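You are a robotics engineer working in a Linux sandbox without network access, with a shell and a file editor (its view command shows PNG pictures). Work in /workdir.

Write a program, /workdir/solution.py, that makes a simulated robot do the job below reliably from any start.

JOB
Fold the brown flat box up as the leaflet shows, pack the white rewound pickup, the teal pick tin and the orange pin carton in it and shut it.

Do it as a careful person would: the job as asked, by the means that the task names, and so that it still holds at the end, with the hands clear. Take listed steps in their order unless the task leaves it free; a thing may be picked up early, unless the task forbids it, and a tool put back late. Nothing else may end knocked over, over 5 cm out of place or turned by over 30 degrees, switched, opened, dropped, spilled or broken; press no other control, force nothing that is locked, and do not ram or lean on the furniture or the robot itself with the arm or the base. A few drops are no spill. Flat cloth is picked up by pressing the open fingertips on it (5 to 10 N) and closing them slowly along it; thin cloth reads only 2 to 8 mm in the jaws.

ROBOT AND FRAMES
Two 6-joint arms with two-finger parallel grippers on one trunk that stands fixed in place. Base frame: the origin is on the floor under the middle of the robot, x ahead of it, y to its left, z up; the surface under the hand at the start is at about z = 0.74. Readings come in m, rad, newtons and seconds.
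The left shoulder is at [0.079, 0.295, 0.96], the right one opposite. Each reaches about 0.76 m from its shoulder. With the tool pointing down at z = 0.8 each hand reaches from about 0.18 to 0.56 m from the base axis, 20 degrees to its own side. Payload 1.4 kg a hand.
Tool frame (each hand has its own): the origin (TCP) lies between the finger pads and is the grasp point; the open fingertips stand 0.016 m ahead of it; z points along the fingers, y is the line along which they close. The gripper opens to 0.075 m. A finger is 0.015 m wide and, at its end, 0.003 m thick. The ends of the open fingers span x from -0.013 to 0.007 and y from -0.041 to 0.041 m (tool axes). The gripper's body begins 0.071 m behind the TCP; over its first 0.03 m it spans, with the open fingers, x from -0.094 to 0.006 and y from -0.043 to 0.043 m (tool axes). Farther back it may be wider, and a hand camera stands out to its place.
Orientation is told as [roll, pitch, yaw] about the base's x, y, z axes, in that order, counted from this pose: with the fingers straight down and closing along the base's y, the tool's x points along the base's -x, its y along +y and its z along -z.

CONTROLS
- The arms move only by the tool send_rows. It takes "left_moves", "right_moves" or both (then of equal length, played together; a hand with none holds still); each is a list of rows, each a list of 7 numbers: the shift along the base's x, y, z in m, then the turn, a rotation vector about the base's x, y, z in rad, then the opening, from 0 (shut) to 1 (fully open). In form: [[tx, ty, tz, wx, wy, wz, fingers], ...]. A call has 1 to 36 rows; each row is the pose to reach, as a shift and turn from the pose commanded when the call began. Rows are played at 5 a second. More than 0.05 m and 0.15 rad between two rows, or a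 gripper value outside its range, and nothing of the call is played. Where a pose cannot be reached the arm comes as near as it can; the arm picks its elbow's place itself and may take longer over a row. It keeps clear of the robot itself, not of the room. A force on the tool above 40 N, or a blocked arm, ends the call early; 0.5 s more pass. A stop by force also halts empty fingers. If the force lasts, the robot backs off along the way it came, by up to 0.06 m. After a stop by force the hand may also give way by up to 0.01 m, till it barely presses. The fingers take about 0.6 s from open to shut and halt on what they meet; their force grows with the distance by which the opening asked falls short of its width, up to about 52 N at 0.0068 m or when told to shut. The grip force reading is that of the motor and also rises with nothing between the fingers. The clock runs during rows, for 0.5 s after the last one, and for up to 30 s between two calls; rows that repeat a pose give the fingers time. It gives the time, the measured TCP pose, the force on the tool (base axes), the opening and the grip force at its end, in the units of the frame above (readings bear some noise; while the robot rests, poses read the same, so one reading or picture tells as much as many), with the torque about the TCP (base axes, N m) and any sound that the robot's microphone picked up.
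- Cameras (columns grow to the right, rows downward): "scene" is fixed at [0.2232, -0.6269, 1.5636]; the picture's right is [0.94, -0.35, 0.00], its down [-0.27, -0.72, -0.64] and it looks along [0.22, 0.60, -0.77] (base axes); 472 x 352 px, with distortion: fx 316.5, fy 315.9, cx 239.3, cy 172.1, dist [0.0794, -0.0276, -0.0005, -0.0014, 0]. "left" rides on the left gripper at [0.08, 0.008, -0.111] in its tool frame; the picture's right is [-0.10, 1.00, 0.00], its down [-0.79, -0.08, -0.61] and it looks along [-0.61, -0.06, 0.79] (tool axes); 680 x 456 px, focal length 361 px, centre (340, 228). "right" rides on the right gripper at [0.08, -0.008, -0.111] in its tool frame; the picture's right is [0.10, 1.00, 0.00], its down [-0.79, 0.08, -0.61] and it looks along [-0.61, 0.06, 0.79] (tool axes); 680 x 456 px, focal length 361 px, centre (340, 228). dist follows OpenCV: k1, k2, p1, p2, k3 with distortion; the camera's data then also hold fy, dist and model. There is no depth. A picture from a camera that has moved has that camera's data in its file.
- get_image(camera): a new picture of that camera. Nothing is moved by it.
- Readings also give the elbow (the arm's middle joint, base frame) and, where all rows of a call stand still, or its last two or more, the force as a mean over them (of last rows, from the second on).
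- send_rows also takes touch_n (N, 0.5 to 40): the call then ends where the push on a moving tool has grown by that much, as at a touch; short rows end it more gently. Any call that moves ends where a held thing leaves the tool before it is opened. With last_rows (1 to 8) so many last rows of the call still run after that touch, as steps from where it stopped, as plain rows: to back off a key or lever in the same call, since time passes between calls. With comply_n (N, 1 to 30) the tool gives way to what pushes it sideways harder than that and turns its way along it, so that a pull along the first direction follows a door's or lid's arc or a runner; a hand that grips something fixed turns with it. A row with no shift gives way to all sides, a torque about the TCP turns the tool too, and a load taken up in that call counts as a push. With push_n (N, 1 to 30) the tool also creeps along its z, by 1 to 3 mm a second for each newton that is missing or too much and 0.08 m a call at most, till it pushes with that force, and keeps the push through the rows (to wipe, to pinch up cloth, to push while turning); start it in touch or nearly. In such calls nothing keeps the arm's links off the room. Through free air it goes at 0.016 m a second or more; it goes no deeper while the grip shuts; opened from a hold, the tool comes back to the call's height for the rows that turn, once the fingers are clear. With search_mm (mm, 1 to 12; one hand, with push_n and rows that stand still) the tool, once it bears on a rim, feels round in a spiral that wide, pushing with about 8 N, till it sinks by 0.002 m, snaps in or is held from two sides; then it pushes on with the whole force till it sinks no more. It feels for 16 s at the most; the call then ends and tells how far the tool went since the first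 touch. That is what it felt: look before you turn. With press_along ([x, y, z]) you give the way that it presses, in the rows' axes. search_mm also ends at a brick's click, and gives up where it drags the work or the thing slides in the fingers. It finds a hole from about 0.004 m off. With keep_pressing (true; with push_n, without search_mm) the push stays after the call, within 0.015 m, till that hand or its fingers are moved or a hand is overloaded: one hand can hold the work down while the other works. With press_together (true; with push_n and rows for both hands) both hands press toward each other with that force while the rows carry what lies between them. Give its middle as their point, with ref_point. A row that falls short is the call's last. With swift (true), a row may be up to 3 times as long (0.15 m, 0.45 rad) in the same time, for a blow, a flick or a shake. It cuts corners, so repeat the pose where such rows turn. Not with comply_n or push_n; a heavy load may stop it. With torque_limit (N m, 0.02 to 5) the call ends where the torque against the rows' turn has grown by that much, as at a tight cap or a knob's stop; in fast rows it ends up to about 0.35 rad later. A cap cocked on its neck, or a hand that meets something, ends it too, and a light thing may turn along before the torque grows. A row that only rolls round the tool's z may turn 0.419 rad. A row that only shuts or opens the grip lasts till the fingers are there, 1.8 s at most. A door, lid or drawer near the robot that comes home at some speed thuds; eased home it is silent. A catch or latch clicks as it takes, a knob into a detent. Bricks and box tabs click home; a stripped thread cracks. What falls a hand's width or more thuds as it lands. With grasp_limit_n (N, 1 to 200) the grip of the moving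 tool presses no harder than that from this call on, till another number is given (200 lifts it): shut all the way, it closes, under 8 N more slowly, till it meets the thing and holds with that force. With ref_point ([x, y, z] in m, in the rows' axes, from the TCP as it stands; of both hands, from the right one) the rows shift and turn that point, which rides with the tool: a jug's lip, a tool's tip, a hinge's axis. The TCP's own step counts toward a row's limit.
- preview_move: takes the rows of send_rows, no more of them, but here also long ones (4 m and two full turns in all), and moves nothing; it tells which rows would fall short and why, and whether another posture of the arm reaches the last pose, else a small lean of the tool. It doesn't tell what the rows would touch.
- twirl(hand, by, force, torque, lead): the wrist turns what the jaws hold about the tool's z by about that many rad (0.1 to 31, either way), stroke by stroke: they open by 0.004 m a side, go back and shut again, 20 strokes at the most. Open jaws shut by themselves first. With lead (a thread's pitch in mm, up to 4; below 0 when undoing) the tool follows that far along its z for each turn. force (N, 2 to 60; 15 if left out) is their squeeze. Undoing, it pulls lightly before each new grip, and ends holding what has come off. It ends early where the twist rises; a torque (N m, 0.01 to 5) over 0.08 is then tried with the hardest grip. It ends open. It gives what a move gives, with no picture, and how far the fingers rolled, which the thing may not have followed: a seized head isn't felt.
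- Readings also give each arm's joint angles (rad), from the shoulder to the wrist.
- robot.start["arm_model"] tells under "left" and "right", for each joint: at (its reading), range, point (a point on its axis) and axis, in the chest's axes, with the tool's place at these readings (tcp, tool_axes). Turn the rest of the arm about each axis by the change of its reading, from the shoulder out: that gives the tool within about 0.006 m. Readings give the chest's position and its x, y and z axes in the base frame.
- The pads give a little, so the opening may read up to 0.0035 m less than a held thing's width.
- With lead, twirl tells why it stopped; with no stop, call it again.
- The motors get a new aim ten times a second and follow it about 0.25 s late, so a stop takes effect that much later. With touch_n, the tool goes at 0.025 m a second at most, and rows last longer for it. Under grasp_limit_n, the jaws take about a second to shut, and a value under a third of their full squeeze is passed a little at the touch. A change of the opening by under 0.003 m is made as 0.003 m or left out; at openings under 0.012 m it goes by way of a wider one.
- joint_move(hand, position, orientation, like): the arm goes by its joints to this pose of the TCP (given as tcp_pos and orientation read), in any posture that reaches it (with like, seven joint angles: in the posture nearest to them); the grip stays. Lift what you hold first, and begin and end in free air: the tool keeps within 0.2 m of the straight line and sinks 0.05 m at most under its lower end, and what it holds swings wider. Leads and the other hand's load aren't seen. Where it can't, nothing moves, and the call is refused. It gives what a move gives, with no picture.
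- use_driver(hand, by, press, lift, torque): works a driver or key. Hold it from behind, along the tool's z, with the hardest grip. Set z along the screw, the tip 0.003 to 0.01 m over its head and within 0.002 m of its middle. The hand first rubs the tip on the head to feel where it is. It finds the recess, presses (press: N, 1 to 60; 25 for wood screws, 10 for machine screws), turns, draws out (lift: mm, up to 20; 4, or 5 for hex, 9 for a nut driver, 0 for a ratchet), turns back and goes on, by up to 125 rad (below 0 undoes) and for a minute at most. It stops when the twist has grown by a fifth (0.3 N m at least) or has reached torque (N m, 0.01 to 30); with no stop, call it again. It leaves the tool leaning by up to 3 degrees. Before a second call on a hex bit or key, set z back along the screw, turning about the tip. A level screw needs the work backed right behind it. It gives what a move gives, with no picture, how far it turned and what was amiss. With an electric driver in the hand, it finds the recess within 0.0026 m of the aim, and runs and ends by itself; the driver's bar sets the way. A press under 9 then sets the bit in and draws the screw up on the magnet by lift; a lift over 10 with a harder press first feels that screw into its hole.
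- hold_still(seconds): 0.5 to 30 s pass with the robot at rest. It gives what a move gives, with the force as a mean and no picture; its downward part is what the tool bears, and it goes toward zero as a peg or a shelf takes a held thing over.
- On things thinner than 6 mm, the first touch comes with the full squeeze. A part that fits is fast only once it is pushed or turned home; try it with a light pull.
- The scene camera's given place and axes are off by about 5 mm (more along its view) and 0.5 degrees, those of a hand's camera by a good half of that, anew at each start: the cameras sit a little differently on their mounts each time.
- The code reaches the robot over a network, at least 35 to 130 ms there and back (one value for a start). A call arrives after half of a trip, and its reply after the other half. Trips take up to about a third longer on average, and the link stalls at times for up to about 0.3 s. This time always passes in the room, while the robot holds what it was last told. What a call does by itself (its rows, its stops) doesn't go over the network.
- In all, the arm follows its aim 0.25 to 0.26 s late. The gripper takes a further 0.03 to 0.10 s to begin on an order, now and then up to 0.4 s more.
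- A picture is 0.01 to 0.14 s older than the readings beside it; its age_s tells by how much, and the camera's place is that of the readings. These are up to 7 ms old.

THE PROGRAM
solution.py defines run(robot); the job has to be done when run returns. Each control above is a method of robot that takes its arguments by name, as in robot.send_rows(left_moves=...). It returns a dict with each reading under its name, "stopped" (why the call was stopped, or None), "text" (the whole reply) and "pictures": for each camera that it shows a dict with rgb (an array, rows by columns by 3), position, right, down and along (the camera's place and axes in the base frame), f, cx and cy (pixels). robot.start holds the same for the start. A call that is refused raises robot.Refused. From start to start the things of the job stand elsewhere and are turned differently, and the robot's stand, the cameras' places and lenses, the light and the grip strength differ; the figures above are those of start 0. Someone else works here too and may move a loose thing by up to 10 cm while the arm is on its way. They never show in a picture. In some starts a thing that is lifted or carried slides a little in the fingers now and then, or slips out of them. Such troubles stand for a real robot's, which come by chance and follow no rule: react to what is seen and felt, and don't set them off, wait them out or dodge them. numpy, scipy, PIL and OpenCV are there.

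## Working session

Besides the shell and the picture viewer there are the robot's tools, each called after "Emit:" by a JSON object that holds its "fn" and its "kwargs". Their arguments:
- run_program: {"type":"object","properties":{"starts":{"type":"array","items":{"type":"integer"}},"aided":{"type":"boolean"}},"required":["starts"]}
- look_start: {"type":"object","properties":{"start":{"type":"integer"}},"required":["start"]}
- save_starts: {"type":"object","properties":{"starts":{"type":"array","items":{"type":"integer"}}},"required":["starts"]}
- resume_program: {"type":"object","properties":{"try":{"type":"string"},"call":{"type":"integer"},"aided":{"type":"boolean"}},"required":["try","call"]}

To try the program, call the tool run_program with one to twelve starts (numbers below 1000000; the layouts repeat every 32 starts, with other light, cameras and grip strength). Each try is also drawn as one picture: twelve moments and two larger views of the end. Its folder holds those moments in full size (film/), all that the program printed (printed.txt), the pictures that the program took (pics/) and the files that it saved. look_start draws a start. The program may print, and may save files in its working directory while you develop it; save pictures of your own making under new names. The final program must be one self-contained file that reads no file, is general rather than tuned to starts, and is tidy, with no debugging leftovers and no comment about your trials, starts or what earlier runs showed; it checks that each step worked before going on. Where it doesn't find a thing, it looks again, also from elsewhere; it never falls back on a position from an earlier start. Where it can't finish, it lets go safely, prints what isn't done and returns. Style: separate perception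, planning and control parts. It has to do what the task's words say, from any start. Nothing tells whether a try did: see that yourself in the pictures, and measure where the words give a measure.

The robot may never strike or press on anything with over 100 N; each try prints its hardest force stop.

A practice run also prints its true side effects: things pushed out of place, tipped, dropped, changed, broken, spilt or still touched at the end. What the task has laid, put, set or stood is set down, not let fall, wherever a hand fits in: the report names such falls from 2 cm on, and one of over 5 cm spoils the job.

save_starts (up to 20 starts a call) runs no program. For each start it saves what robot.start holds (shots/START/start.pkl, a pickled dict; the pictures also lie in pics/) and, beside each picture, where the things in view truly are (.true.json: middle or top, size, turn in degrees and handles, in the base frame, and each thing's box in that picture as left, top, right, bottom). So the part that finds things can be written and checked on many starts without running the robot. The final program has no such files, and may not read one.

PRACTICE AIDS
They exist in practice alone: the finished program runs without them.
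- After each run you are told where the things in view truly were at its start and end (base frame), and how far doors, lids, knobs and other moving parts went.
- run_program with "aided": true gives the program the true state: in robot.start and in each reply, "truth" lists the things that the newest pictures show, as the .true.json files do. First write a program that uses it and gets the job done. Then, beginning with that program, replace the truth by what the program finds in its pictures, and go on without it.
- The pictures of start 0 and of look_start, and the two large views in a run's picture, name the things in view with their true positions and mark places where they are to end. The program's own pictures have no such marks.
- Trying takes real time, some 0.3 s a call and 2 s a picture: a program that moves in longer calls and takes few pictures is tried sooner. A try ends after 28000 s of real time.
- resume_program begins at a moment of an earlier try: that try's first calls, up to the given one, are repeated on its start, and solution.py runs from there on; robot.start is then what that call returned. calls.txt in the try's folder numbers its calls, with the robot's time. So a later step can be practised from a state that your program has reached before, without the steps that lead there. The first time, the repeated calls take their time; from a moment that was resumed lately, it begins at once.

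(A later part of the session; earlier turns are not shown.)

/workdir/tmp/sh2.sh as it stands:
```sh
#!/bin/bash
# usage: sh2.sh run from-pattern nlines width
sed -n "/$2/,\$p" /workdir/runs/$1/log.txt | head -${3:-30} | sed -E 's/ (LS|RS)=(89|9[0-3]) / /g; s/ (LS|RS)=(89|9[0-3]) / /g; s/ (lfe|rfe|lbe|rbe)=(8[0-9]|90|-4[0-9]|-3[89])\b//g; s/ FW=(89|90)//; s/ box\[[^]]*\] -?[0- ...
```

```bash
cd /workdir; sed -n 345,681p dev/p3_job.py
```

```text
    def by_flap(self, back, lid, flap, width, out=0.0):
        """The jaws on the flap's faces, coming in aslant from the hand's side."""
        tip = folded("flap", (self.side * 42, 211, 1.5), back=back, lid=lid, flap=flap)
        return backed_off(self.site.way(tip, self.side * 90, (self.side * 40, 0), width=width,
                                        tilt=back + lid + flap - 90), out)

    def rear_finger(self, tip, tilt, width, effort=(0.0, 0.0, 0.0)):
        return self.site.way((self.side * 12, *tip[1:]), self.side * 90, (self.side * 22, 0), effort, width,
                             -self.side * width / 2, tilt)

    def pushed_over(self, back, lid, flap, push=0.0, gap=0.0):
        """The rear finger behind the lid, with the flap between the open jaws."""
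        slope = back + lid
        tilt = np.interp(slope, [45, 80, 115, 148], [22, 10, 10, -8])
        ridge, end = (folded(name, (0, y, 0), back=back, lid=lid, flap=flap) for name, y in (("lid", 202.6), ("flap", 238.2)))
        behind = np.array([0, *cos_sin(tilt)])
        tip = ridge - np.interp(slope, [100, 145], [16, 42]) * np.array([0, *cos_sin(max(slope, 90 + tilt))])
        tip += (max((end - tip) @ behind, 0.0) + gap) * behind
        c, s = cos_sin(slope)
        bite = np.interp(slope, [50, 80], [2.0, 0.0]) * (gap == 0)
        return self.rear_finger(tip, tilt, 75, np.array([0, -push * s, push * c]) - bite * behind)

    def pushed_back(self, back, lid, flap, push=0.0, gap=0.0):
        """The shut fingers in front of the lid: on the flap's end while that overhangs, then at its foot."""
        foot, end = (folded(name, (0, y, 3), back=back, lid=lid, flap=flap) for name, y in (("lid", 190), ("flap", 238.2)))
        ahead, (c, s) = -np.array([0, *cos_sin(18)]), cos_sin(back + lid)
        _, y, z = foot + (max((end - foot) @ ahead, 0.0) + gap) * ahead
        return self.site.way((self.side * 30, y, z), self.side * 90, (self.side * 22, 0), (0, push * s, -push * c), tilt=32)

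    def touched(self, arm):
        """The lid's angle and the spot on it, judged by the rear fingertip that rests there."""
        _, y, z = self.site.tip_of(arm, -self.side * arm.width / MM / 2) - folded("lid", (0, 99.8, 1.5), back=UPRIGHT)
        radius = np.hypot(y, z)
        return np.arctan2(z, y) / DEG + 1.5 / radius / DEG - UPRIGHT, 99.8 + radius

    def pressed(self, spot, lid, tilt, width, effort=(0.0, 0.0)):
        """The rear fingertip on a spot of the lid."""
        return self.rear_finger(folded("lid", (0, spot, 0), back=UPRIGHT, lid=lid), tilt, width, (0, *effort))

    def tucking(self, spot, lid, flap, inward):
        """The rear fingertip holds the lid down while the front one pushes the flap toward the inside."""
        _, behind, above = (folded("flap", (0, 230.6, 0), back=UPRIGHT, lid=lid, flap=flap)
                            - folded("lid", (0, spot, 0), back=UPRIGHT, lid=lid))
        return self.pressed(spot, lid, -np.arctan2(above, -behind) / DEG, np.hypot(behind, above), (inward, -1.5))

    def lag(self, arm):
        """How far the hand is short of its aim toward the inside."""
        return (inverse(self.site.box)[:3, :3] @ (apply(arm.aim, TIP) - apply(arm.tool, TIP)))[1] / MM


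def key_ways(step, site, hand):
    """The waypoints that bound what the working hand does in a step."""
    if step.endswith(" edge"):
        flap = Flap(site, hand, step.split()[0])
        return [flap.sliding(11, -2, 0, 9), flap.sliding(0, 0, flap.PRESS, 9), flap.caught((3.5 - flap.depth, -1.5), 45)]
    if step in Flap.KINDS:
        flap = Flap(site, hand, step)
        return [flap.sliding(11, 25), flap.way(-flap.depth - 10, 4, 28), flap.on_face(130), flap.on_face(flap.peak, 14)]
    if step == "front ear":
        return ([ear_way(site, hand, "front first", angle) for angle in (-54, -20, 72)]
                + [ear_way(site, hand, "front second", angle) for angle in (2, 24, 54, 90, 148)])
    if step == "back ear":
        return [ear_way(site, hand, "back", angle) for angle in (-50, 0, 60, 100, 143)]
    front, lid = Front(site, hand), Lid(site, hand)
    if step == "catch":
        return [front.sliding(11, -2, 0, 9), front.sliding(11, 60), front.sliding(0, 0, front.PRESS, 3),
                front.caught(14, 0), front.caught(45, 0), front.caught(86, 0)]
    if step == "roll":
        return [front.pushed_up(33), front.pushed_up(60), front.rolled(50, 0), front.astride(20, 0, 20),
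                front.on_top(46, 22)]
    if step == "back":
        return [lid.by_wing(0, 34), lid.by_wing(50, 0), lid.by_wing(102, 0), lid.by_flap(44, 0, 66, 54, 70),
                lid.by_flap(44, 0, 46, 54), lid.by_flap(34, 0, 120, 0)]
    if step == "shut":
        return [lid.pushed_over(41, 0, 68, gap=14), lid.pushed_over(90, 12, 68), lid.pushed_over(90, 56, 68),
                lid.tucking(165, 76, 118, 0), lid.pressed(165, 90, -7, 62)]
    return [carrying_way(site, hand, 22, 0)]


def holding_ways(step, site, hand):
    return [clamp_way(site, hand, 16, 0)] if step == "back" else [Hold(site, hand, step).down()]


class Role:
    """What one hand has to reach in a step, and the extra leans with which the step still works."""

    HOLDING = [(out, lean) for out in (0, 5) for lean in (0, -8, 8, -16, 14, -24)]
    EASES = {  # step: leans outward and toward the lid, perhaps with a shift, and how much they bother
        "side": ([(0, lean) for lean in (0, -8, 8, -16, 16, -24, 24, -32)], 0.5),
        "side edge": ([(0, lean) for lean in (0, -8, -16, -24, -32)], 0.4),
        "wing": ([(0, lean) for lean in (0, -7, 8, -13, 16)], 0.5),
        "wing edge": ([(0, lean) for lean in (0, -7, 8, -13, 16)], 0.5),
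        "front ear": ([(0, 0), (0, -7), (0, 7), (7, 0), (0, -13), (7, -7)], 2.0),
        "back ear": ([(0, 0), (0, -7), (7, 0), (0, -13), (7, -7), (7, -14)], 2.0),
        "catch": ([(0, lean) for lean in (0, 7, -8, -15)], 1.5),
        "roll": ([(0, 0), (7, 0), (-7, 0)], 1.5),
        "carry": ([(0, lean) for lean in (0, -8, 8, -16, 16, -24, 24, -32)], 0.15),
        "hold": (HOLDING, 0.25),
        "side hold": (HOLDING + [(-10, lean, shift) for lean in (0, 14, 22) for shift in (25, 45)], 0.25),
    }

    def __init__(self, step, hand, holding=False):
        kind = step if not holding or step in ("back", "shut") else "side hold" if step == "side" else "hold"
        eases, bother = self.EASES.get(kind, ([(0, 0)], 0))
        self.hand, self.eases = hand, np.array([(*ease, 0)[:3] for ease in eases]) * (SIDE_OF[hand], 1, 1)
        self.bother = bother * dot(self.eases, self.eases) / 100
        ways = [(holding_ways if holding else key_ways)(step, Site(np.eye(4), ease), hand) for ease in self.eases]
        self.poses = np.array([[way.pose for way in some] + [way.strained() for way in some if way.effort.any()]
                               for some in ways])
        points = np.concatenate([apply(way.pose, hand_points(way.width)) for way in ways[0]])
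        outside = (np.abs(points[:, 0]) > 0.09) | (np.abs(points[:, 1] - 0.04) > 0.14)
        self.points = np.r_[[[0, 0, 0.1]], lowest_of(points[outside & (points[:, 2] < 0.13)], 12 * MM)]

    def costs(self, chains, boxes):
        """For each pose of the box and each lean, how awkward the role is."""
        slack = chains[self.hand].slack(boxes[:, None, None] @ self.poses).min(-1)
        return self.bother + shortfall(slack, 12 * MM)

    def site(self, chains, *boxes):
        return Site(boxes[0], self.eases[self.costs(chains, np.array(boxes)).max(0).argmin()])


def shortfall(margin, wanted):
    return (np.maximum(wanted - margin, 0) / (4 * MM)) ** 2


def lowest_of(points, cell):
    points = points[points[:, 2].argsort()]
    return points[np.unique(np.round(points[:, :2] / cell), axis=0, return_index=True)[1]]


@lru_cache(None)
def roles_of(step, hand):
    """The working hand's role in a step and the other hand's; for a flat panel also that of catching its edge."""
    roles = [Role(step, hand)] + ([] if step == "carry" else [Role(step, OTHER[hand], True)])
    return roles + ([Role(step + " edge", hand)] if step in Flap.KINDS else [])


def box_points(angles, spacing):
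    """Points all over the box's panels, in its frame."""
    frames, points = panel_frames({name: angle * DEG for name, angle in angles.items()}), []
    for name, panel in PANELS.items():
        low, high = panel.outline.min(0) / MM, panel.outline.max(0) / MM
        grid = block((*low, 1.5), (*high, 1.5), spacing)
        middle = panel.outline.mean(0)
        points.append(apply(frames[name], grid[within(middle + 1.001 * (panel.outline - middle), grid)]))
    return np.concatenate(points)


class Layout:
    """What lies round the box, and where the box should lie so that the arms can do the steps to come."""

    ITEM_HEIGHT = 18 * MM
    CARRY_COST = 6.0
    BEAM = 0.17
    LIFT, CANT = 34.0, 10.0

    def __init__(self, chains, table, items, berth=0.0):
        self.chains, self.table = chains, table
        self.to_fixed = (distance_transform_edt(~table.taken) - distance_transform_edt(table.taken)) * table.CELL
        self.to_items = np.min([np.ones(table.taken.shape)] + [ITEMS[name].distance(apply(inverse(place), table.ground)) - berth
                                                              for name, place in items.items()], 0)

    def room(self, frames, points):
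        """For each frame, how far its points stay from the items and from all else, which slopes up from its foot."""
        placed = frames[:, :3, :3] @ points.T + frames[:, :3, 3:]
        cells = tuple(np.moveaxis(self.table.cells(placed.swapaxes(1, 2)), -1, 0))
        over = placed[:, 2] - TABLE_Z - self.ITEM_HEIGHT
        return np.minimum(self.to_fixed[cells] + np.maximum(over, 0) / 2, np.maximum(self.to_items[cells], over)).min(1)

    def step_costs(self, boxes, steps, hand):
        return sum(role.costs(self.chains, boxes).min(1) + shortfall(self.room(boxes, role.points), 8 * MM)
                   for step in steps for role in roles_of(step, hand))

    def first_hand(self, box):
        """The hand that can best fold a side where the blank lies, and then move the blank by it."""
        if box[0, 1] > 0:
            return min(HANDS, key=lambda hand: self.step_costs(box[None], ("side", "carry"), hand)[0])
        return min(HANDS, key=lambda hand: self.step_costs(facing(box)[None], ("side",), hand)[0] + self.best_turn(box, hand)[0])

    def lying_costs(self, boxes, outline):
        """The box has to lie clear of other things, with its whole floor on the table."""
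        corners = boxes[:, 0] @ np.array([(96.5, -56.6, 0, 1000), (-96.5, -56.6, 0, 1000)]).T * MM
        return shortfall(corners.min(1) - self.table.edge, 2 * MM) + shortfall(self.room(boxes, outline), 13 * MM)

    def stage_costs(self, boxes, stages):
        """Each stage is some steps and the hands of which one is to do them. Later ones count less."""
        costs = [np.min([self.step_costs(boxes, steps, hand) for hand in hands], 0) for steps, hands in stages]
        return costs[0] + 0.5 * sum(np.minimum(cost, 2 * self.CARRY_COST) for cost in costs[1:])

    def carry_costs(self, box, boxes, hand):
        grip = roles_of("carry", hand)[0]
        way = np.linalg.norm(boxes[:, :2, 3] - box[:2, 3], axis=1) + 0.15 * np.linalg.norm(boxes[:, 0, :2] - box[0, :2], axis=1)
        return np.maximum(grip.costs(self.chains, boxes), grip.costs(self.chains, box[None])).min(1) + way / 0.04

    def best_place(self, box, angles, stages, carriers):
        """The pose to take the box to and the hand that does it, or None if it lies well enough."""
        outline = lowest_of(box_points(angles, 10), 16 * MM)
        staying = (self.lying_costs(box[None], outline) + self.stage_costs(box[None], stages))[0]
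        if staying < self.CARRY_COST:
            return None
        best = np.array([0.38, box[1, 3], -90 * DEG])
        for spacing, counts in (((0.02, 0.02, 10 * DEG), (6, 7, 5)), ((0.007, 0.007, 3 * DEG), (2, 2, 2))):
            grid = np.meshgrid(*[np.arange(-count, count + 1) for count in counts])
            places = best + np.stack(grid, -1).reshape(-1, 3) * spacing
            boxes = np.array([on_table(*place) for place in places])
            costs = self.lying_costs(boxes, outline)
            chosen = costs < max(25, np.sort(costs)[20])
            places, boxes = places[chosen], boxes[chosen]
            carrying = np.array([self.carry_costs(box, boxes, hand) for hand in carriers])
            costs = costs[chosen] + self.stage_costs(boxes, stages) + carrying.min(0) + self.CARRY_COST
            best = places[costs.argmin()]
        return (on_table(*best), carriers[carrying[:, costs.argmin()].argmin()]) if costs.min() < staying else None

    def best_turn(self, box, hand):
        """How a hand swings a blank that lies the wrong way round over the items, ten degrees at a time.

        Gives how awkward that is, and the sites on the way.
        """
        outline = lowest_of(box_points({OTHER[hand] + " side": 90}, 10), 16 * MM)
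        middle, lift = np.array([0, 45 * MM, 0]), pose(self.LIFT * MM * Z)
        start = apply(box, middle)[:2]
        spots = start + np.array(list(product(np.arange(-0.14, 0.17, 0.014), np.arange(-0.14, 0.15, 0.02))))
        strides = (np.linalg.norm(spots[:, None] - spots, axis=-1) / 0.035) ** 2
        eases = np.array(list(product([0], range(-24, 25, 8), (-25, 0, 25))))
        grips = np.array([lifting_way(Site(np.eye(4), ease), hand, 22, 0, self.CANT).pose for ease in eases])
        totals = (shortfall(self.chains[hand].slack(box @ grips), 12 * MM) + 0.002 * eases[:, 1] ** 2
                  + (np.linalg.norm(spots - start, axis=1)[:, None] / 0.02) ** 2)
        trail, ends = [], []
        for turned in range(0, 200, 10):
            boxes = np.array([on_table(*spot, yaw_of(box) + SIDE_OF[hand] * turned * DEG) for spot in spots]) @ pose(-middle)
            to_robot = (boxes[:, 0, :3] @ outline.T).min(1) + boxes[:, 0, 3] - self.BEAM
            coming = totals[None] + strides[..., None]
            trail.append((boxes, coming.argmin(1)))
            totals = (coming.min(1) + 0.4 * shortfall(self.chains[hand].slack(lift @ boxes[:, None] @ grips), 10 * MM)
                      + shortfall(np.minimum(self.room(lift @ boxes, outline), to_robot), 12 * MM)[:, None])
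            if boxes[0, 0, 1] > 0.5:
                lying = self.lying_costs(boxes, outline) + roles_of("carry", OTHER[hand])[0].costs(self.chains, boxes).min(1)
                costs = totals + 2 * lying[:, None] - 4 * boxes[0, 0, 1]
                ends.append((costs.min(), len(trail), *np.unravel_index(costs.argmin(), costs.shape)))
        cost, count, spot, ease = min(ends)
        sites = []
        for boxes, came_from in trail[count - 1::-1]:
            sites.insert(0, Site(boxes[spot], eases[ease]))
            spot = came_from[spot, ease]
        return cost, [Site(box, eases[ease])] + sites


def out_of_the_way(name, place):
    """Whether an item, at a place in the box's frame, leaves room for the lid's wings and flap."""
    x, y, _ = apply(place, ITEMS[name].coloured).T / MM
    return np.abs(x).max() < 84 and -38 < y.min() and y.max() < 54


class Packing:
    """How a hand takes an item from where it lies to a place in the box."""

    PLACES = {"carton": (-12, 5), "tin": (46, 4), "pickup": (-56, 6)}
    TIP_HEIGHT = 4 * MM
    PUT_PLAY = 8 * MM

    def __init__(self, layout, box, angles, name, place, packed):
        self.layout, self.box, self.name, self.item, self.place = layout, box, name, ITEMS[name], place
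        walls = box_points(angles, 3)
        others = [apply(box @ place, ITEMS[other].surface()) for other, place in packed.items()]
        self.obstacles = cKDTree(np.concatenate([apply(box, walls[walls[:, 2] > 2 * CARD])] + others))
        self.inside = over_floor(box, place[:3, 3])
        self.pick_play = 14 * MM if self.inside else 26 * MM
        self.slot = self.free_slot()

    def free_slot(self):
        """The item's own place, or as near to it as the other items allow."""
        x, y = self.PLACES[self.name]
        shifts = np.arange(-120, 121, 4)
        slots = np.array([pose(np.array([x + shift, y, 3]) * MM, turn(90 * DEG * Z)) for shift in shifts])
        gaps = self.obstacles.query([apply(self.box @ slot, self.item.surface()) for slot in slots])[0].min(1)
        fits = [out_of_the_way(self.name, slot) for slot in slots]
        return self.box @ slots[np.where(fits, shortfall(gaps, 14 * MM) + np.abs(shifts) / 20, np.inf).argmin()]

    def grasps(self):
        """The ways to hold the item: how awkward each is, the opening, and the tool's poses that are alike."""
        round_item = self.item.length == self.item.width
        for across, width in [(0, self.item.width)] + [(90, self.item.length)] * (self.name == "carton"):
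            for lean, cant in product((0, 10, 18, 26, 35, -10), (0, -7, 7)):
                tool = hand_pose(self.TIP_HEIGHT * Z, 0.0, (-lean * DEG, cant * DEG))
                turns = np.arange(across, 360, 20 if round_item else 180) * DEG
                yield ((lean / 20) ** 2 + (cant / 4) ** 2 + across / 90, width * MM,
                       np.array([pose(rotation=turn(angle * Z)) @ tool for angle in turns]))

    def clearance(self, tools, points):
        placed = (tools[:, :3, :3] @ points.T + tools[:, :3, 3:]).swapaxes(1, 2)
        gaps = self.obstacles.query(placed, distance_upper_bound=20 * MM)[0].min(1) - CARD / 2
        return np.minimum(gaps, self.layout.room(tools, points))

    def pose_costs(self, hand, tools, width, wanted):
        chain = self.layout.chains[hand]
        costs = shortfall(np.minimum(chain.slack(tools), chain.slack(pose(60 * MM * Z) @ tools)), 12 * MM)
        reached = costs < 10
        points = hand_points(width)
        costs[reached] += 3 * shortfall(np.minimum(*(self.clearance(pose(height * MM * Z) @ tools[reached], points)
                                                     for height in (0, 45))), wanted)
        rest = ready_way(self.box, hand).pose[:3, 0]
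        return np.where(reached, costs + 0.5 * (1 - tools[:, :3, 0] @ rest), np.inf)

    def routes(self, hand, pick, put):
        """Ways from pick to put, the lowest first."""
        if self.inside:
            yield from ([pose(height * MM * Z) @ tool for tool in (pick, put)] for height in (12, 28))
            return
        beside = apply(self.box, np.array([SIDE_OF[hand] * 175, -10, 0]) * MM)
        for (low, high), turned in product(((28, 58), (60, 60), (125, 125)), (0.5, 0.0, 1.0)):
            via = blend(pick, put, turned)
            via[:3, 3] += beside + (self.TIP_HEIGHT + high * MM) * Z - apply(via, TIP)
            yield [pose(low * MM * Z) @ pick, via, pose((high * MM - CARD) * Z) @ put]

    def is_clear(self, hand, route, put, width):
        points = np.r_[hand_points(width), apply(inverse(put) @ self.slot, self.item.surface())]
        tools = np.array([blend(a, b, share) for a, b in zip(route, route[1:]) for share in np.linspace(0, 1, 10)])
        return self.layout.chains[hand].slack(tools).min() > 0 and self.clearance(tools, points).min() > 6 * MM

    def plan(self):
        """The hand, the item's width in it, the tool's poses at both ends and the route between them; or None."""
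        options = []
        for hand, (bother, width, tools) in product(HANDS, self.grasps()):
            picks, puts = self.place @ tools, self.slot @ tools
            pick_costs = self.pose_costs(hand, picks, min(width + self.pick_play, OPENING), 8 * MM)
            if np.isfinite(pick_costs).any():
                put_costs = self.pose_costs(hand, puts, width + self.PUT_PLAY, 7 * MM)
                options += [(bother + pick_costs[i] + put_costs[k], hand, width, picks[i], puts[k])
                            for i in pick_costs.argsort()[:2] for k in put_costs.argsort()[:2]]
        for cost, hand, width, pick, put in sorted(options, key=lambda option: option[0])[:25]:
            for route in self.routes(hand, pick, put) if cost < 40 else ():
                if self.is_clear(hand, route, put, width):
                    self.cost = cost  # DEV
                    return hand, width, pick, put, route
        return None
```

```bash
cd /workdir; cat dev/h.py; cat solution.py; sed -n 1,312p dev/p2_ctl.py
```

```text
"""experiment harness"""
from p2_ctl import *
import pickle,os,time,sys
from collections import Counter
np.set_printoptions(precision=1,suppress=True,linewidth=220)
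SIGN={'left':1,'right':-1}
class Log:
    def __init__(s,robot): s.r=robot; s.start=robot.start; s.Refused=robot.Refused; s.log=[('start',{},robot.start)]; s.n=0; s.truth={}; s.eat(robot.start)
    def eat(s,o):
        s.fresh={t['name'].replace('brown flat box','').strip():t for t in o.get('truth') or []}; s.truth.update(s.fresh)
    def __getattr__(s,n):
        def f(**k):
            o=getattr(s.r,n)(**k); s.log.append((n,k,o)); s.n+=1; s.eat(o); return o
        return f
    def save(s): pickle.dump(s.log,open('log.pkl','wb'))
SHORT={'left side':'LS','right side':'RS','left front ear':'lfe','right front ear':'rfe','left back ear':'lbe','right back ear':'rbe','front wall':'FW','wall top':'top','inner wall':'IW','back wall':'BW','lid':'lid','lid flap':'flap','left lid wing':'lw','right lid wing':'rw'}
HIDE=set(); RECS=[]
def ck(rig,name,**extra):
    pickle.dump(dict(n=rig.robot.n,arms=rig.arms,extra=extra),open(f'ck_{name}.pkl','wb')); open('cks.txt','a').write(f'{name} {rig.robot.n}\n')
def restore(robot,run,name):
    d=pickle.load(open(f'/workdir/runs/{run}/ck_{name}.pkl','rb')); rig=Rig.__new__(Rig); rig.robot=robot; rig.arms=d['arms']; rig.heard=[]; rig.reply=robot.start; robot.n=d['n']
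    for a in rig.arms.values():
        if not hasattr(a.chain,'drift'): aim=a.aim; a.adopt(a.offsets,a.mount); a.aim=aim
        if not hasattr(a,'effort'): a.effort=np.zeros(3); a.aim=a.true_tool(a.chain.solve(a.told,a.joints)[0])
    return rig,d['extra']
def rep(rig,B,tag='',hands=HANDS):
    f=rig.robot.fresh; s=f'[{rig.robot.n}] {tag}: '+' '.join(f"{v}={f[k]['now']:.0f}" for k,v in SHORT.items() if k in f and abs(f[k]['now'])>.5 and v not in HIDE)
    if '' in f: b=f['']; s+=f" box{(np.array(b['centre'])*1000).round().astype(int).tolist()} {b['yaw']:.0f} t{b['tilt']}"
    for h in hands:
        a=rig.arms[h]; s+=f" |{h[0]} tip{(apply(inverse(B)@a.tool,TIP)*1000).round(1).tolist()} P{(a.push@B[:3,:3]).round(1).tolist()} w{a.width*1000:.0f}"
    if rig.reply['stopped']: s+=' STOP '+rig.reply['stopped']
    if rig.heard: s+=' '+str(rig.heard); rig.heard=[]
    print(s)
def park(h): return hand_pose((.27,SIGN[h]*.33,.96),-SIGN[h]*.3)
def views(h,c):
    s=SIGN[h]
    return [hand_pose((c[0]-.03,c[1]+s*.10,.89),-s*.9,(0,s*.15)),hand_pose((c[0]-.07,c[1]+s*.03,.92),0),hand_pose((c[0]-.06,c[1]+s*.03,.87),-s*.3,(-.35,0)),hand_pose((c[0]-.04,c[1]-s*.04,.87),s*.7,(0,s*.3))]
def hp(B,tip,yaw=0,lean=(0,0),finger=0):
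    """box frame, mm & degrees; yaw 0 = slanted edge toward lid"""
    return B@hand_pose(np.array(tip)*MM,(yaw+90)*DEG,np.array(lean)*DEG,finger*MM)
def W(B,tip,yaw=0,lean=(0,0),f=(0,0,0),w=0,finger=0):
    return Way(hp(B,tip,yaw,lean,finger),None if w is None else w*MM,B[:3,:3]@np.array(f,float))
def main(go):
    def run(robot):
        robot=Log(robot); out=sys.stdout; sys.stdout=open('log.txt','w',buffering=1)
        try: go(robot)
        except (GiveUp,Setback) as e: print('GIVEUP',e)
        finally:
            robot.save(); sys.stdout=out; print(open('log.txt').read().splitlines()[-1][:150])
    return run
NAMES={'left side':'left side','right side':'right side','left front ear':'left front ear','right front ear':'right front ear','left back ear':'left back ear','right back ear':'right back ear','front':'front wall','top':'wall top','inner':'inner wall','back':'back wall','lid':'lid','flap':'lid flap','left wing':'left lid wing','right wing':'right lid wing'}
def true_angles(robot): return {k:robot.truth[v]['now']*DEG for k,v in NAMES.items() if v in robot.truth}
def refit(rig,h,B,angles,loose,spread=(.02,.02,.04,.005,.005,.002)):
    s=rig.look(h); f=BoxFit(s,B,{k:v*DEG for k,v in angles.items()},np.array(spread),{k:v*DEG for k,v in loose.items()},spans=(20,14,9,6,4,3))
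    t=rig.robot.truth['']; Bn=on_table(*f.box[:2,3],yaw_of(f.box))
    print(f'  fit n{f.count} s{f.share:.2f}',(f.box[:3,3]*1000).round(1),round(yaw_of(f.box)/DEG,1),'true',t['centre'],t['yaw'],{k:round(f.angles[k]/DEG) for k in loose})
    return Bn,f
def devjob(robot,run=None,name=None):
    import p4_run
    class J(p4_run.Job):
        def note(s,tag,*hands): rep(s.rig,s.box,f"{s.rig.reply.get('time',0):.0f}s {tag}",hands)
        def ck(s,name): ck(s.rig,name,B=s.box,state={k:v for k,v in s.__dict__.items() if k!='rig'})
        def record(s,step,loose,doubts,fit):
            r=s.rig.robot; tr={k:round(v/DEG) for k,v in true_angles(r).items()}; t=r.truth.get('')
            RECS.append(dict(i=len(r.log)-1,step=step,box=s.box,angles=dict(s.angles),loose=loose,doubts=doubts,truth=tr,tbox=t and truebox(r),hand=fit.shot.hand,arm=pickle.dumps(s.rig.arms[fit.shot.hand])))
            pickle.dump(RECS,open('recs.pkl','wb'))
            off=(apply(inverse(s.box),fit.box[:3,3])/MM).round(1).tolist()
            print(f'  [{r.n}] fit {step} {fit.shot.hand[0]} n{fit.count} s{fit.share:.2f} d{off} {wrap(yaw_of(fit.box)-yaw_of(s.box))/DEG:.1f}',
                  ' '.join(f"{SHORT[NAMES[k]]}{'?' if k in doubts else ''}={fit.angles[k]/DEG:.0f}/{tr.get(k)}" for k in dict.fromkeys([*doubts,*loose]) if k in doubts or abs(fit.angles[k]/DEG-tr.get(k,0))>5))
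    j=J(robot)
    if run:
        j.rig,e=restore(robot,run,name); j.__dict__.update(e.get('state',{})); j.box=e['B']
    return j

def truebox(robot):
    t=robot.truth['']; return on_table(t['centre'][0],t['centre'][1],t['yaw']*DEG)

FRONT_DONE={'left side':90,'right side':90,'left front ear':90,'right front ear':90,'left back ear':84,'right back ear':84,'front':89.5,'top':81,'inner':98}

def logged_shots(run,ckname='cal'):
    log=pickle.load(open(f'/workdir/runs/{run}/log.pkl','rb')); d=pickle.load(open(f'/workdir/runs/{run}/ck_{ckname}.pkl','rb'))
    rig=Rig.__new__(Rig); rig.arms=d['arms']; rig.heard=[]; out=[]
    for n,k,o in log[1:]:
        if n=='get_image':
            if k['camera']!='scene': out.append(rig.shot_of(k['camera'],o['pictures'][k['camera']]))
        elif 'left_tcp_pos' in o: rig.take(o)
    return rig,out,d['extra']['B']
import sys; sys.path.insert(0,'/workdir/dev')
from h import *
import p4_run

@main
def run(robot):
    j=devjob(robot); j.begin(); j.ck('s0')
    while j.stages: j.next_stage()
    j.finish(); j.note('end')
    print('DONE')
from p1_vis import *  # DEV
# ============================================================================
# Control
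# ============================================================================

OPENING = 75 * MM
TIP = np.array([1.5, 0, 16]) * MM
LET_GO, OUT_OF_REACH = "left the tool", "out of reach"


class GiveUp(Exception):
    """The job can't go on."""


class Setback(Exception):
    """A step went wrong in a way that may be put right."""


class Blocked(Exception):
    """No way to take an item is clear."""


class Arm:
    """One arm: what it was told, what it reads, and how its true pose differs from that."""

    FLEX = np.array([0.0, 0.0007, 0.0042, 0.017, 0.008, 0.0])
    STIFFNESS = np.array([300.0, 200.0, 200.0, 17.0, 13.3, 11.5])
    FRICTION = np.array([1.0, 1.0, 0.8, 0.07, 0.03, 0.05])

    def __init__(self, start, hand):
        self.hand = hand
        self.chain = Chain(start, hand)
        self.offsets = np.zeros(6)
        self.mount = np.zeros(6)
        self.grip = min(1.0, start[hand + "_width"] / OPENING)
        self.update(start)
        self.told = self.read
        self.aim, self.effort = self.read, np.zeros(3)
        self.adrift = False

    def update(self, reply):
        orientation = Rotation.from_euler("xyz", reply[self.hand + "_orientation"]).as_matrix()
        self.read = pose(reply[self.hand + "_tcp_pos"], orientation @ TOOL_DOWN)
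        self.joints = self.chain.solve(self.read, np.array(reply[self.hand + "_joint angles"])[Chain.JOINTS])[0]
        self.width = reply[self.hand + "_width"]
        self.force = np.array(reply[self.hand + "_force"])

    def bend(self, joints, offsets=None):
        """By how much the true joint angles exceed the read ones."""
        tool, points, axes = self.chain.links(joints)
        centres = np.array([(points[1] + points[2]) / 2, 0.375 * points[2] + 0.625 * points[3],
                            apply(tool, [-0.04, 0, -0.13])])
        weights = np.array([(14, 16, 12), (14, 16, 12), (0, 16, 12), (0, 0, 12), (0, 0, 12), (0, 0, 12)])
        torques = -np.cross(axes, weights @ centres - weights.sum(1)[:, None] * points)[:, 2]
        return (self.offsets if offsets is None else offsets) + self.FLEX * torques

    def true_tool(self, joints, offsets=None):
        return self.chain.forward(joints + self.bend(joints, offsets))

    def true_camera(self, shot, offsets=None, mount=None):
        on_tool = inverse(self.chain.forward(shot.joints)) @ shot.told
        return nudged(self.true_tool(shot.joints, offsets) @ on_tool, self.mount if mount is None else mount)

    @property
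    def tool(self):
        """Where the tool truly is."""
        return self.true_tool(self.joints)

    @property
    def way(self):
        """The waypoint that it was last given."""
        return Way(self.aim, self.grip * OPENING, self.effort)

    def rest_here(self, adrift=False):
        self.told, self.aim, self.effort, self.adrift = self.read, self.tool, np.zeros(3), adrift

    def levers(self, joints):
        """The torque in each joint for a force at the fingertips."""
        tool, points, axes = self.chain.links(joints)
        return np.cross(axes, apply(tool, TIP) - points)

    @property
    def push(self):
        """The force with which the fingertips push, judged by how far the joints trail their aims."""
        torques = (self.chain.solve(self.told, self.joints)[0] - self.joints) * self.STIFFNESS
        return np.linalg.lstsq(self.levers(self.joints) / self.FRICTION[:, None], torques / self.FRICTION, None)[0]

    def order_for(self, goal, effort, joints):
        """The pose to tell so that the tool pushes with an effort at a true pose.

        Also gives the joint angles there, and by how much the arm falls short of it.
        """
        bend = self.bend(joints)
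        true, miss = self.chain.solve(goal, joints + bend)
        joints = true - self.bend(true - bend)
        told = joints + self.levers(joints) @ effort / self.STIFFNESS
        order = self.chain.forward(told)
        shift = self.chain.way_off_chest(order)
        return pose(shift) @ order, joints, miss + max(0.0, -self.chain.margin(told)) * 0.2 + np.linalg.norm(shift)

    def adopt(self, offsets, mount):
        """Takes on calibrated joint offsets and a camera mount."""
        self.offsets, self.mount = offsets, mount
        self.aim = self.true_tool(self.chain.solve(self.told, self.joints)[0])
        near = self.chain.solve(hand_pose((0.25, 0.55 * self.chain.points[0, 1], TABLE_Z)), self.joints)[0]
        self.chain.drift = apply(self.true_tool(near), -0.08 * Z) - apply(self.chain.forward(near), -0.08 * Z)


class Rig:
    """The two arms and the cameras."""

    def __init__(self, robot):
        self.robot = robot
        self.arms = {hand: Arm(robot.start, hand) for hand in HANDS}
        self.reply = robot.start
        self.heard = []

    def take(self, reply):
        self.reply = reply
        for arm in self.arms.values():
            arm.update(reply)
        self.heard += [line for line in reply["text"].splitlines() if "sound" in line or "click" in line]

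    @property
    def clicks(self):
        return "".join(self.heard).count("click")

    def shot_of(self, camera, picture):
        if camera not in self.arms:
            return Shot(picture)
        shot = Shot(picture, camera, self.arms[camera].joints)
        shot.camera = self.arms[camera].true_camera(shot)
        shot.hide_gripper(self.arms[camera].read, self.arms[camera].width)
        return shot

    def look(self, camera):
        return self.shot_of(camera, self.robot.get_image(camera=camera)["pictures"][camera])

    def wait(self, seconds=0.5):
        self.take(self.robot.hold_still(seconds=seconds))

    def move(self, step=0.03, swing=0.12, rest=0, grip=None, retries=3, strict=True, **paths):
        """Takes the hands through lists of waypoints, in step with each other, with a limit on the grip (N).

        Card that slides out of the jaws stops a call too; the move then goes on, up to so many retries.
        Any other stop, or a pose out of reach, is a setback if the move is strict.
        """
        now = {hand: self.arms[hand].way for hand in paths}
        pushing = {hand: [arm.way] for hand, arm in self.arms.items() if arm.effort.any()}
        rows = {hand: [] for hand in paths}
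        for index in range(max(map(len, paths.values()))):
            goals = {hand: path[index].after(now[hand]) if index < len(path) else now[hand]
                     for hand, path in paths.items()}
            count = max(now[hand].rows_to(goals[hand], step, swing) for hand in paths)
            for hand in paths:
                rows[hand] += [now[hand].toward(goals[hand], k / count) for k in range(1, count + 1)]
            now = goals
        rows = {hand: ways + ways[-1:] * rest for hand, ways in rows.items()}
        orders = {hand: self.orders(hand, ways, strict) for hand, ways in rows.items()}
        for first in range(0, len(next(iter(orders.values()))), 36):
            stopped, row = self.send({hand: order[first:first + 36] for hand, order in orders.items()}, grip)
            if stopped and LET_GO in stopped and retries:
                print("   resumed", first + row)  # DEV
                left_over = {hand: ways[first + row:] for hand, ways in rows.items()}
                return self.move(step, swing, 0, grip, retries - 1, strict, **{**pushing, **left_over})
            if stopped and strict:
                raise Setback(stopped)
            if stopped:
                return

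    def fly(self, goals, **options):
        """Takes each hand to one waypoint through free air."""
        paths = {hand: unwinding(self.arms[hand].chain, self.arms[hand].aim, goal) for hand, goal in goals.items()}
        self.move(**paths, step=0.04, **options)

    def orders(self, hand, ways, strict):
        arm, joints, result = self.arms[hand], self.arms[hand].joints, []
        for way in ways:
            order, joints, miss = arm.order_for(way.pose, way.effort, joints)
            if miss > way.leeway and strict:
                raise Setback(f"the {hand} hand is {OUT_OF_REACH} at {np.round(way.pose[:3, 3], 3)}")
            result.append((order, way))
        return result

    def send(self, orders, grip):
        """Plays rows. Gives why they were cut short, or None, and the last row that was begun."""
        arguments = {"grasp_limit_n": grip} if grip else {}
        for hand, order in orders.items():
            told = self.arms[hand].told
            arguments[hand + "_moves"] = [[*map(float, goal[:3, 3] - told[:3, 3]),
                                           *map(float, turn_vector(goal[:3, :3] @ told[:3, :3].T)),
                                           float(np.clip(way.width / OPENING, 0, 1))] for goal, way in order]
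        self.take(self.robot.send_rows(**arguments))
        short = [line for line in self.reply["text"].splitlines() if OUT_OF_REACH in line]
        stopped = self.reply["stopped"] or "".join(short) or None
        named = re.search(r"row (\d+)", stopped or "")
        for hand, order in orders.items():
            arm = self.arms[hand]
            row = min(int(named[1]), len(order)) - 1 if named else len(order) - 1
            arm.told, way = order[row]
            arm.aim, arm.grip, arm.effort = way.pose, way.width / OPENING, way.effort
        for hand in HANDS if self.reply["stopped"] else orders if short else ():
            self.arms[hand].rest_here(adrift=not self.reply["stopped"])
        return stopped, row

    def settle(self):
        """Gives each arm whose commanded pose is no longer known a new one: the pose that it has."""
        for hand, arm in self.arms.items():
            if arm.adrift:
                self.take(self.robot.joint_move(hand=hand, position=list(self.reply[hand + "_tcp_pos"]),
                                                orientation=list(self.reply[hand + "_orientation"]),
                                                like=list(self.reply[hand + "_joint angles"])))
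                arm.rest_here()


class Way:
    """A waypoint: the tool's true pose, its opening and the force that it pushes with. None keeps a value."""

    def __init__(self, pose=None, width=None, effort=(0.0, 0.0, 0.0)):
        self.pose, self.width, self.effort = pose, width, np.array(effort, float)

    @property
    def leeway(self):
        """By how much the hand may fall short of it: more in the air above the box than at work."""
        return 30 * MM if apply(self.pose, TIP)[2] > TABLE_Z + 0.065 and not self.effort.any() else 8 * MM

    def after(self, last):
        return Way(last.pose if self.pose is None else self.pose, last.width if self.width is None else self.width,
                   self.effort)

    def toward(self, goal, share):
        return Way(blend(self.pose, goal.pose, share), self.width + share * (goal.width - self.width),
                   self.effort + share * (goal.effort - self.effort))

    def strained(self):
        """About the pose that the soft arm has to be told for this."""
        wrist = apply(self.pose, (-0.044, 0, -0.2))
        swing = np.cross(apply(self.pose, TIP) - wrist, self.effort) / 14
        return pose(self.effort * [1.2, 1.2, 0.6] * MM) @ about(wrist, swing) @ self.pose

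    def rows_to(self, goal, step, swing):
        force = np.linalg.norm(goal.effort - self.effort)
        shift = np.linalg.norm(goal.pose[:3, 3] - self.pose[:3, 3])
        angle = np.linalg.norm(turn_vector(goal.pose[:3, :3] @ self.pose[:3, :3].T))
        return int(np.ceil(max(1, shift / step + force / 15, force / 4, angle / swing + force / 8,
                               abs(goal.width - self.width) / (0.35 * OPENING)) - 1e-3))


def hand_pose(tip, yaw=0.0, lean=(0.0, 0.0), finger=0.0):
    """The tool's pose with a fingertip at a point.

    The hand is turned by yaw, and then its top leans over by the vector lean (rad) about that fingertip.
    finger is the tip's place along the closing line.
    """
    rotation = turn(np.cross(Z, [*lean, 0.0])) @ turn(yaw * Z) @ TOOL_DOWN
    return pose(np.asarray(tip) - rotation @ (TIP + finger * Y), rotation)


def unwinding(chain, start, goal):
    """The way to a waypoint, on which the wrist doesn't turn through the end of its range."""
    def roll(tool):
        outward = tool[:2, 3] - chain.points[0, :2]
        return wrap(yaw_of(tool) + np.pi - np.arctan2(outward[1], outward[0]))

    change = roll(goal.pose) - roll(start)
    halfway = pose((start + goal.pose)[:3, 3] / 2 + 0.02 * Z, turn((yaw_of(start) + np.pi + change / 2) * Z) @ TOOL_DOWN)
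    return [Way(halfway, goal.width), goal] if abs(change) > 2.4 else [goal]


def calibrate(rig, fits):
    """Fits both arms' joint offsets and camera mounts to views of the blank and of the open fingers.

    Gives the blank's pose, or None if the views are too few or disagree, as when it was moved in between.
    """
    mounts = []
    for hand, arm in rig.arms.items():
        shots = [fit.shot for fit in fits if fit.shot.hand == hand]
        if len(shots) < 4:
            return None
        mounts.append(MountFit(shots, inverse(arm.chain.forward(shots[0].joints)) @ shots[0].told, OPENING))
    print("mounts", [round(float(m.share), 2) for m in mounts])  # DEV
    guess = fits[0].box
    start = np.array([*guess[:2, 3], yaw_of(guess)])
    spread = np.r_[[0.015, 0.015, 0.03, 0.06, 0.06, 0.06], MountFit.SPREAD]
    slack = np.diag(np.r_[[0.003] * 3, [0.0007] * 3] ** 2)
    weights = [np.linalg.cholesky(np.linalg.inv(np.linalg.inv(fit.information) + slack)).T for fit in fits]

    def split(x):
        return dict(zip(HANDS, x[:24].reshape(2, 12) * spread)), on_table(*(start + 0.02 * x[24:]))

    def residuals(x):
        errors, box = split(x)
        result = [np.r_[error[:6] / spread[:6], 0.7 * mount.weight @ (error[6:] - mount.change)]
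                  for error, mount in zip(errors.values(), mounts)]
        for fit, weight in zip(fits, weights):
            error = errors[fit.shot.hand]
            seen = rig.arms[fit.shot.hand].true_camera(fit.shot, error[:6], error[6:]) @ fit.view
            gap = inverse(box) @ seen
            result.append(weight @ np.r_[turn_vector(gap[:3, :3]), gap[:3, 3]])
        return np.concatenate(result)

    first = np.concatenate([np.r_[np.zeros(6), mount.change] / spread for mount in mounts] + [np.zeros(3)])
    solution = least_squares(residuals, first, loss="soft_l1", f_scale=2.0, max_nfev=20)
    errors, box = split(solution.x)
    print("misfits", np.abs(solution.fun[24:]).reshape(-1, 6).max(1))  # DEV
    if np.abs(solution.fun[24:]).max() > 8:
        return None
    for hand, error in errors.items():
        rig.arms[hand].adopt(error[:6], error[6:])
    return box
```

```bash
cd /workdir; tmp/sh2.sh 084_start47 'shut ' 70 190
```

```text
  [290] fit shut l n252 s0.98 d[-1.7,0.2,-0.1] 0.2 lw=113/98
shut left 0
  eases shut [([0.0,0.0,0.0],np.float64(0.0)),([0.0,0.0,0.0],np.float64(0.0))]
[291] 793s held: top=87 IW=92 BW=35 lw=98 rw=102 |r [86.1,-51.4,42.9] P[2.3,-0.3,-12.0] w0
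[293] 798s upright: top=87 IW=92 lid=41 flap=62 lw=98 rw=102 |l [-11.9,-22.9,94.6] P[0.1,-2.7,-1.0] w75 |r [86.2,-49.6,43.3] P[2.2,1.2,-12.6] w0
[294] 800s over: top=87 IW=92 lid=57 flap=62 lw=98 rw=102 |l [-12.0,-30.5,84.6] P[-0.6,-1.3,-0.9] w75 |r [85.7,-51.6,42.8] P[3.5,-0.4,-11.4] w0
[295] 803s bent 6.0 1.5: top=87 IW=92 lid=72 flap=86 lw=98 rw=101 |l [-13.4,-19.5,76.0] P[0.1,3.7,-3.2] w41
[296] 803s bent 3.9 2.7: top=87 IW=92 BW=84 lid=71 flap=90 lw=98 rw=101 |l [-13.6,-17.3,76.9] P[0.5,4.1,-3.4] w41
[298] 807s bent -3.3 2.0: top=87 IW=92 BW=85 lid=76 flap=80 lw=98 rw=101 |l [-12.1,-14.6,68.2] P[0.2,2.3,-3.4] w41
[299] 808s bent -3.2 1.3: FW=91 top=87 IW=92 BW=85 lid=76 flap=82 lw=98 rw=101 |l [-11.1,-16.0,64.6] P[1.5,3.1,-7.2] w41
[300] 808s bent -3.1 0.7: lfe=91 FW=91 top=91 IW=88 BW=85 lid=76 flap=82 lw=98 rw=101 |l [-11.0,-17.0,62.1] P[2.5,6.4,-13.3] w42
shut: stopped in row 1 (left hand): the force on the tool passed its limit at 44 N (the readings are from after the stop); the commanded pose is now the measured one
[301] 809s setback: top=93 IW=86 BW=85 lid=76 flap=83 lw=98 rw=101 |l [-6.4,-11.1,64.1] P[0.0,0.0,0.0] w41 |r [134.8,-48.6,106.3] P[0.0,0.0,0.0] w0 STOP stopped in row 1 (left hand): the for
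  [309] fit shut l n234 s0.97 d[3.2,18.0,-0.5] -0.7 BW?=48/85 lid?=42/42 rbe=78/86
  [312] fit shut l n240 s0.97 d[-1.2,0.3,-1.1] 0.3 BW?=48/85 lid?=43/42 lw=86/98
carry left [413.   72.5] -85.99999999999999
  [315] fit side l n211 s0.95 d[2.1,-0.0,0.3] -0.3 rbe=78/86 lw=106/98 BW=47/85
[317] 856s gripped: top=93 IW=86 BW=18 lid=41 lw=98 box[401,72,742] -88 t1 |l [-101.9,0.9,14.1] P[-3.7,2.7,13.5] w2
[318] 859s drawn: top=93 IW=86 BW=19 lid=41 lw=98 |l [-105.3,-9.7,16.4] P[-3.3,2.4,13.8] w2
  [323] fit back l n249 s0.95 d[-7.3,-0.9,1.6] -0.2 BW?=16/19 lid?=44/40 flap?=64/64 lw=113/98
back left 1
  eases shut [([0.0,0.0,0.0],np.float64(0.0)),([0.0,0.0,0.0],np.float64(0.0))]
[324] 879s held: top=93 IW=86 BW=19 flap=64 lw=98 rw=101 |r [85.6,-52.1,42.2] P[4.5,-0.8,-10.0] w0
[325] 884s flat: rbe=79 top=93 IW=86 flap=64 lw=98 |l [-35.3,180.5,-0.9] P[2.9,6.9,-12.6] w0
[329] 896s let go: rbe=79 BW=8 lid=11 flap=64 lw=98 rw=101 |l [-61.5,119.9,113.9] P[0.8,0.5,1.9] w0
  [331] fit back l n241 s0.95 d[0.2,-0.4,-0.3] -0.1 lw=108/98
  eases back [([0.0,0.0,0.0],np.float64(0.0)),([0.0,0.0,0.0],np.float64(0.0))]
[336] 914s wing held: rbe=79 top=94 IW=87 BW=7 lid=11 flap=64 lw=96 |l [-93.7,153.9,26.1] P[-1.6,-2.7,10.9] w2
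[337] 918s up: FW=91 top=92 IW=89 lid=9 lw=91 rw=101 box[384,82,745] -81 t2 |l [-96.2,13.5,101.1] P[-2.7,-4.9,-0.5] w3
[340] 927s let go: top=92 IW=89 lid=24 flap=45 lw=94 box[394,77,743] -87 t1 |l [-83.3,44.9,139.1] P[-3.1,-7.4,12.8] w30
  [342] fit back l n212 s0.95 d[-1.0,0.6,0.1] -0.6 BW?=47/48 rbe=78/86 lw=109/94 flap=72/45
[344] 940s pinched: top=92 IW=89 BW=28 lid=34 flap=28 lw=94 |l [-47.0,142.8,108.9] P[0.1,3.5,1.6] w4
[345] 944s peak: rbe=79 top=92 IW=89 BW=11 lid=43 flap=102 lw=94 |l [-47.3,160.2,91.6] P[15.3,25.7,-12.1] w2
[347] 950s flap: top=92 IW=89 BW=20 lid=22 flap=59 lw=94 |l [-85.5,126.0,150.2] P[1.9,2.3,0.1] w20
  [351] fit back l n235 s0.95 d[-0.1,-0.4,-0.6] 0.1 BW?=17/20 lid?=25/22 flap?=57/59 lw=117/94
back: not yet as it should be: back
  [354] fit back l n231 s0.93 d[0.0,0.2,-0.7] -0.0 BW?=16/20 lid?=26/22 flap?=57/59 lw=123/94
back left 2
  eases back [([0.0,0.0,0.0],np.float64(0.0)),([0.0,0.0,0.0],np.float64(0.0))]
[359] 986s wing held: rbe=79 top=91 IW=90 BW=14 lid=13 flap=58 lw=96 |l [-93.5,149.7,40.5] P[-1.8,-3.2,10.5] w2
[360] 990s up: top=90 IW=91 lid=10 lw=92 rw=101 box[385,82,745] -82 t2 |l [-95.6,15.4,101.7] P[-2.3,-8.7,0.5] w3
[363] 998s let go: top=90 IW=91 lid=24 flap=42 lw=94 box[394,78,744] -88 t1 |l [-83.6,43.6,140.0] P[-3.4,-6.6,11.6] w30
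  [365] fit back l n202 s0.90 d[-0.6,1.6,2.6] -0.3 BW?=48/48 rbe=78/86 lw=107/94 flap=59/42
[367] 1012s pinched: top=90 IW=91 BW=48 lid=24 flap=43 lw=94 |l [-48.0,148.0,111.4] P[1.7,2.7,-0.8] w0
[368] 1016s peak: rbe=79 top=90 IW=91 lid=74 flap=90 lw=94 |l [-45.6,166.0,109.6] P[13.2,21.1,-11.3] w0
[370] 1023s flap: top=90 IW=91 BW=21 lid=33 flap=57 lw=94 |l [-85.4,124.3,150.9] P[2.0,2.2,0.4] w20
  [374] fit back l n248 s0.93 d[-1.6,0.8,6.7] 0.4 BW?=22/21 lid?=31/33 flap?=87/57 lw=116/94
back: not yet as it should be: back
carry left [360.   42.8] -87.0
  [377] fit side l n139 s0.76 d[2.6,-1.4,0.6] -0.0 lw=104/94 flap=89/57
[379] 1058s gripped: top=88 IW=91 BW=21 lid=32 lw=94 |l [-100.4,-0.3,17.5] P[-3.6,2.5,12.6] w2
[380] 1061s drawn: top=88 IW=91 BW=21 lw=94 rw=101 |l [-68.2,-53.9,17.5] P[-3.2,3.1,13.0] w2
  [385] fit back r n185 s1.01 d[-10.6,0.3,0.3] 0.7 BW?=19/21 lid?=35/32 flap?=57/57 lw=103/94 rw=109/101
back right 3
  eases shut [([0.0,0.0,0.0],np.float64(0.0)),([0.0,0.0,0.0],np.float64(0.0))]
[386] 1078s held: top=88 IW=91 BW=21 lw=94 rw=101 |l [-85.6,-56.1,43.8] P[1.7,-6.7,-23.0] w0
[387] 1083s flat: rbe=79 top=88 IW=91 flap=57 lw=94 rw=101 |r [31.0,184.1,-1.9] P[-0.3,0.9,-5.9] w0
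[391] 1096s let go: rbe=79 top=88 BW=8 lid=11 flap=57 lw=94 rw=101 |r [55.4,127.9,121.1] P[0.3,-1.4,1.1] w0
  [393] fit back r n239 s1.04 d[3.9,4.7,0.1] 1.3 lw=103/94 rw=106/101
  eases back [([0.0,0.0,0.0],np.float64(9.6)),([0.0,0.0,0.0],np.float64(0.0))]
[398] 1114s wing held: rbe=78 top=88 IW=92 BW=8 lid=11 flap=56 rw=98 |r [91.1,160.7,32.0] P[-0.9,-0.6,0.7] w2
[399] 1118s up: top=88 IW=93 lid=35 flap=20 rw=97 box[336,42,742] -86 t1 |r [88.0,24.5,112.3] P[-1.2,-6.2,-3.1] w3
[402] 1127s let go: top=88 IW=92 flap=39 rw=97 |r [78.0,50.9,144.8] P[-0.1,-0.8,0.5] w30
  [404] fit back r n193 s1.02 d[0.9,-6.9,0.7] 0.2 BW?=22/24 lw=103/94 rw=109/97 lid=23/40
  [408] fit back r n204 s0.93 d[-1.4,-2.8,1.3] 0.3 BW?=21/24 lid?=24/40 flap?=42/39 lw=103/94 rw=110/97
back: not yet as it should be: back,flap
  [411] fit back r n210 s0.90 d[-0.9,-0.3,0.6] -0.1 BW?=20/24 lid?=25/22 flap?=39/39 lw=103/94 rw=111/97
back right 4
  eases back [([0.0,0.0,0.0],np.float64(1.7)),([0.0,0.0,0.0],np.float64(0.0))]
[416] 1179s wing held: rbe=79 top=91 IW=90 BW=15 lid=15 flap=40 rw=98 |r [91.0,153.1,52.2] P[-0.8,-1.1,1.6] w2
```

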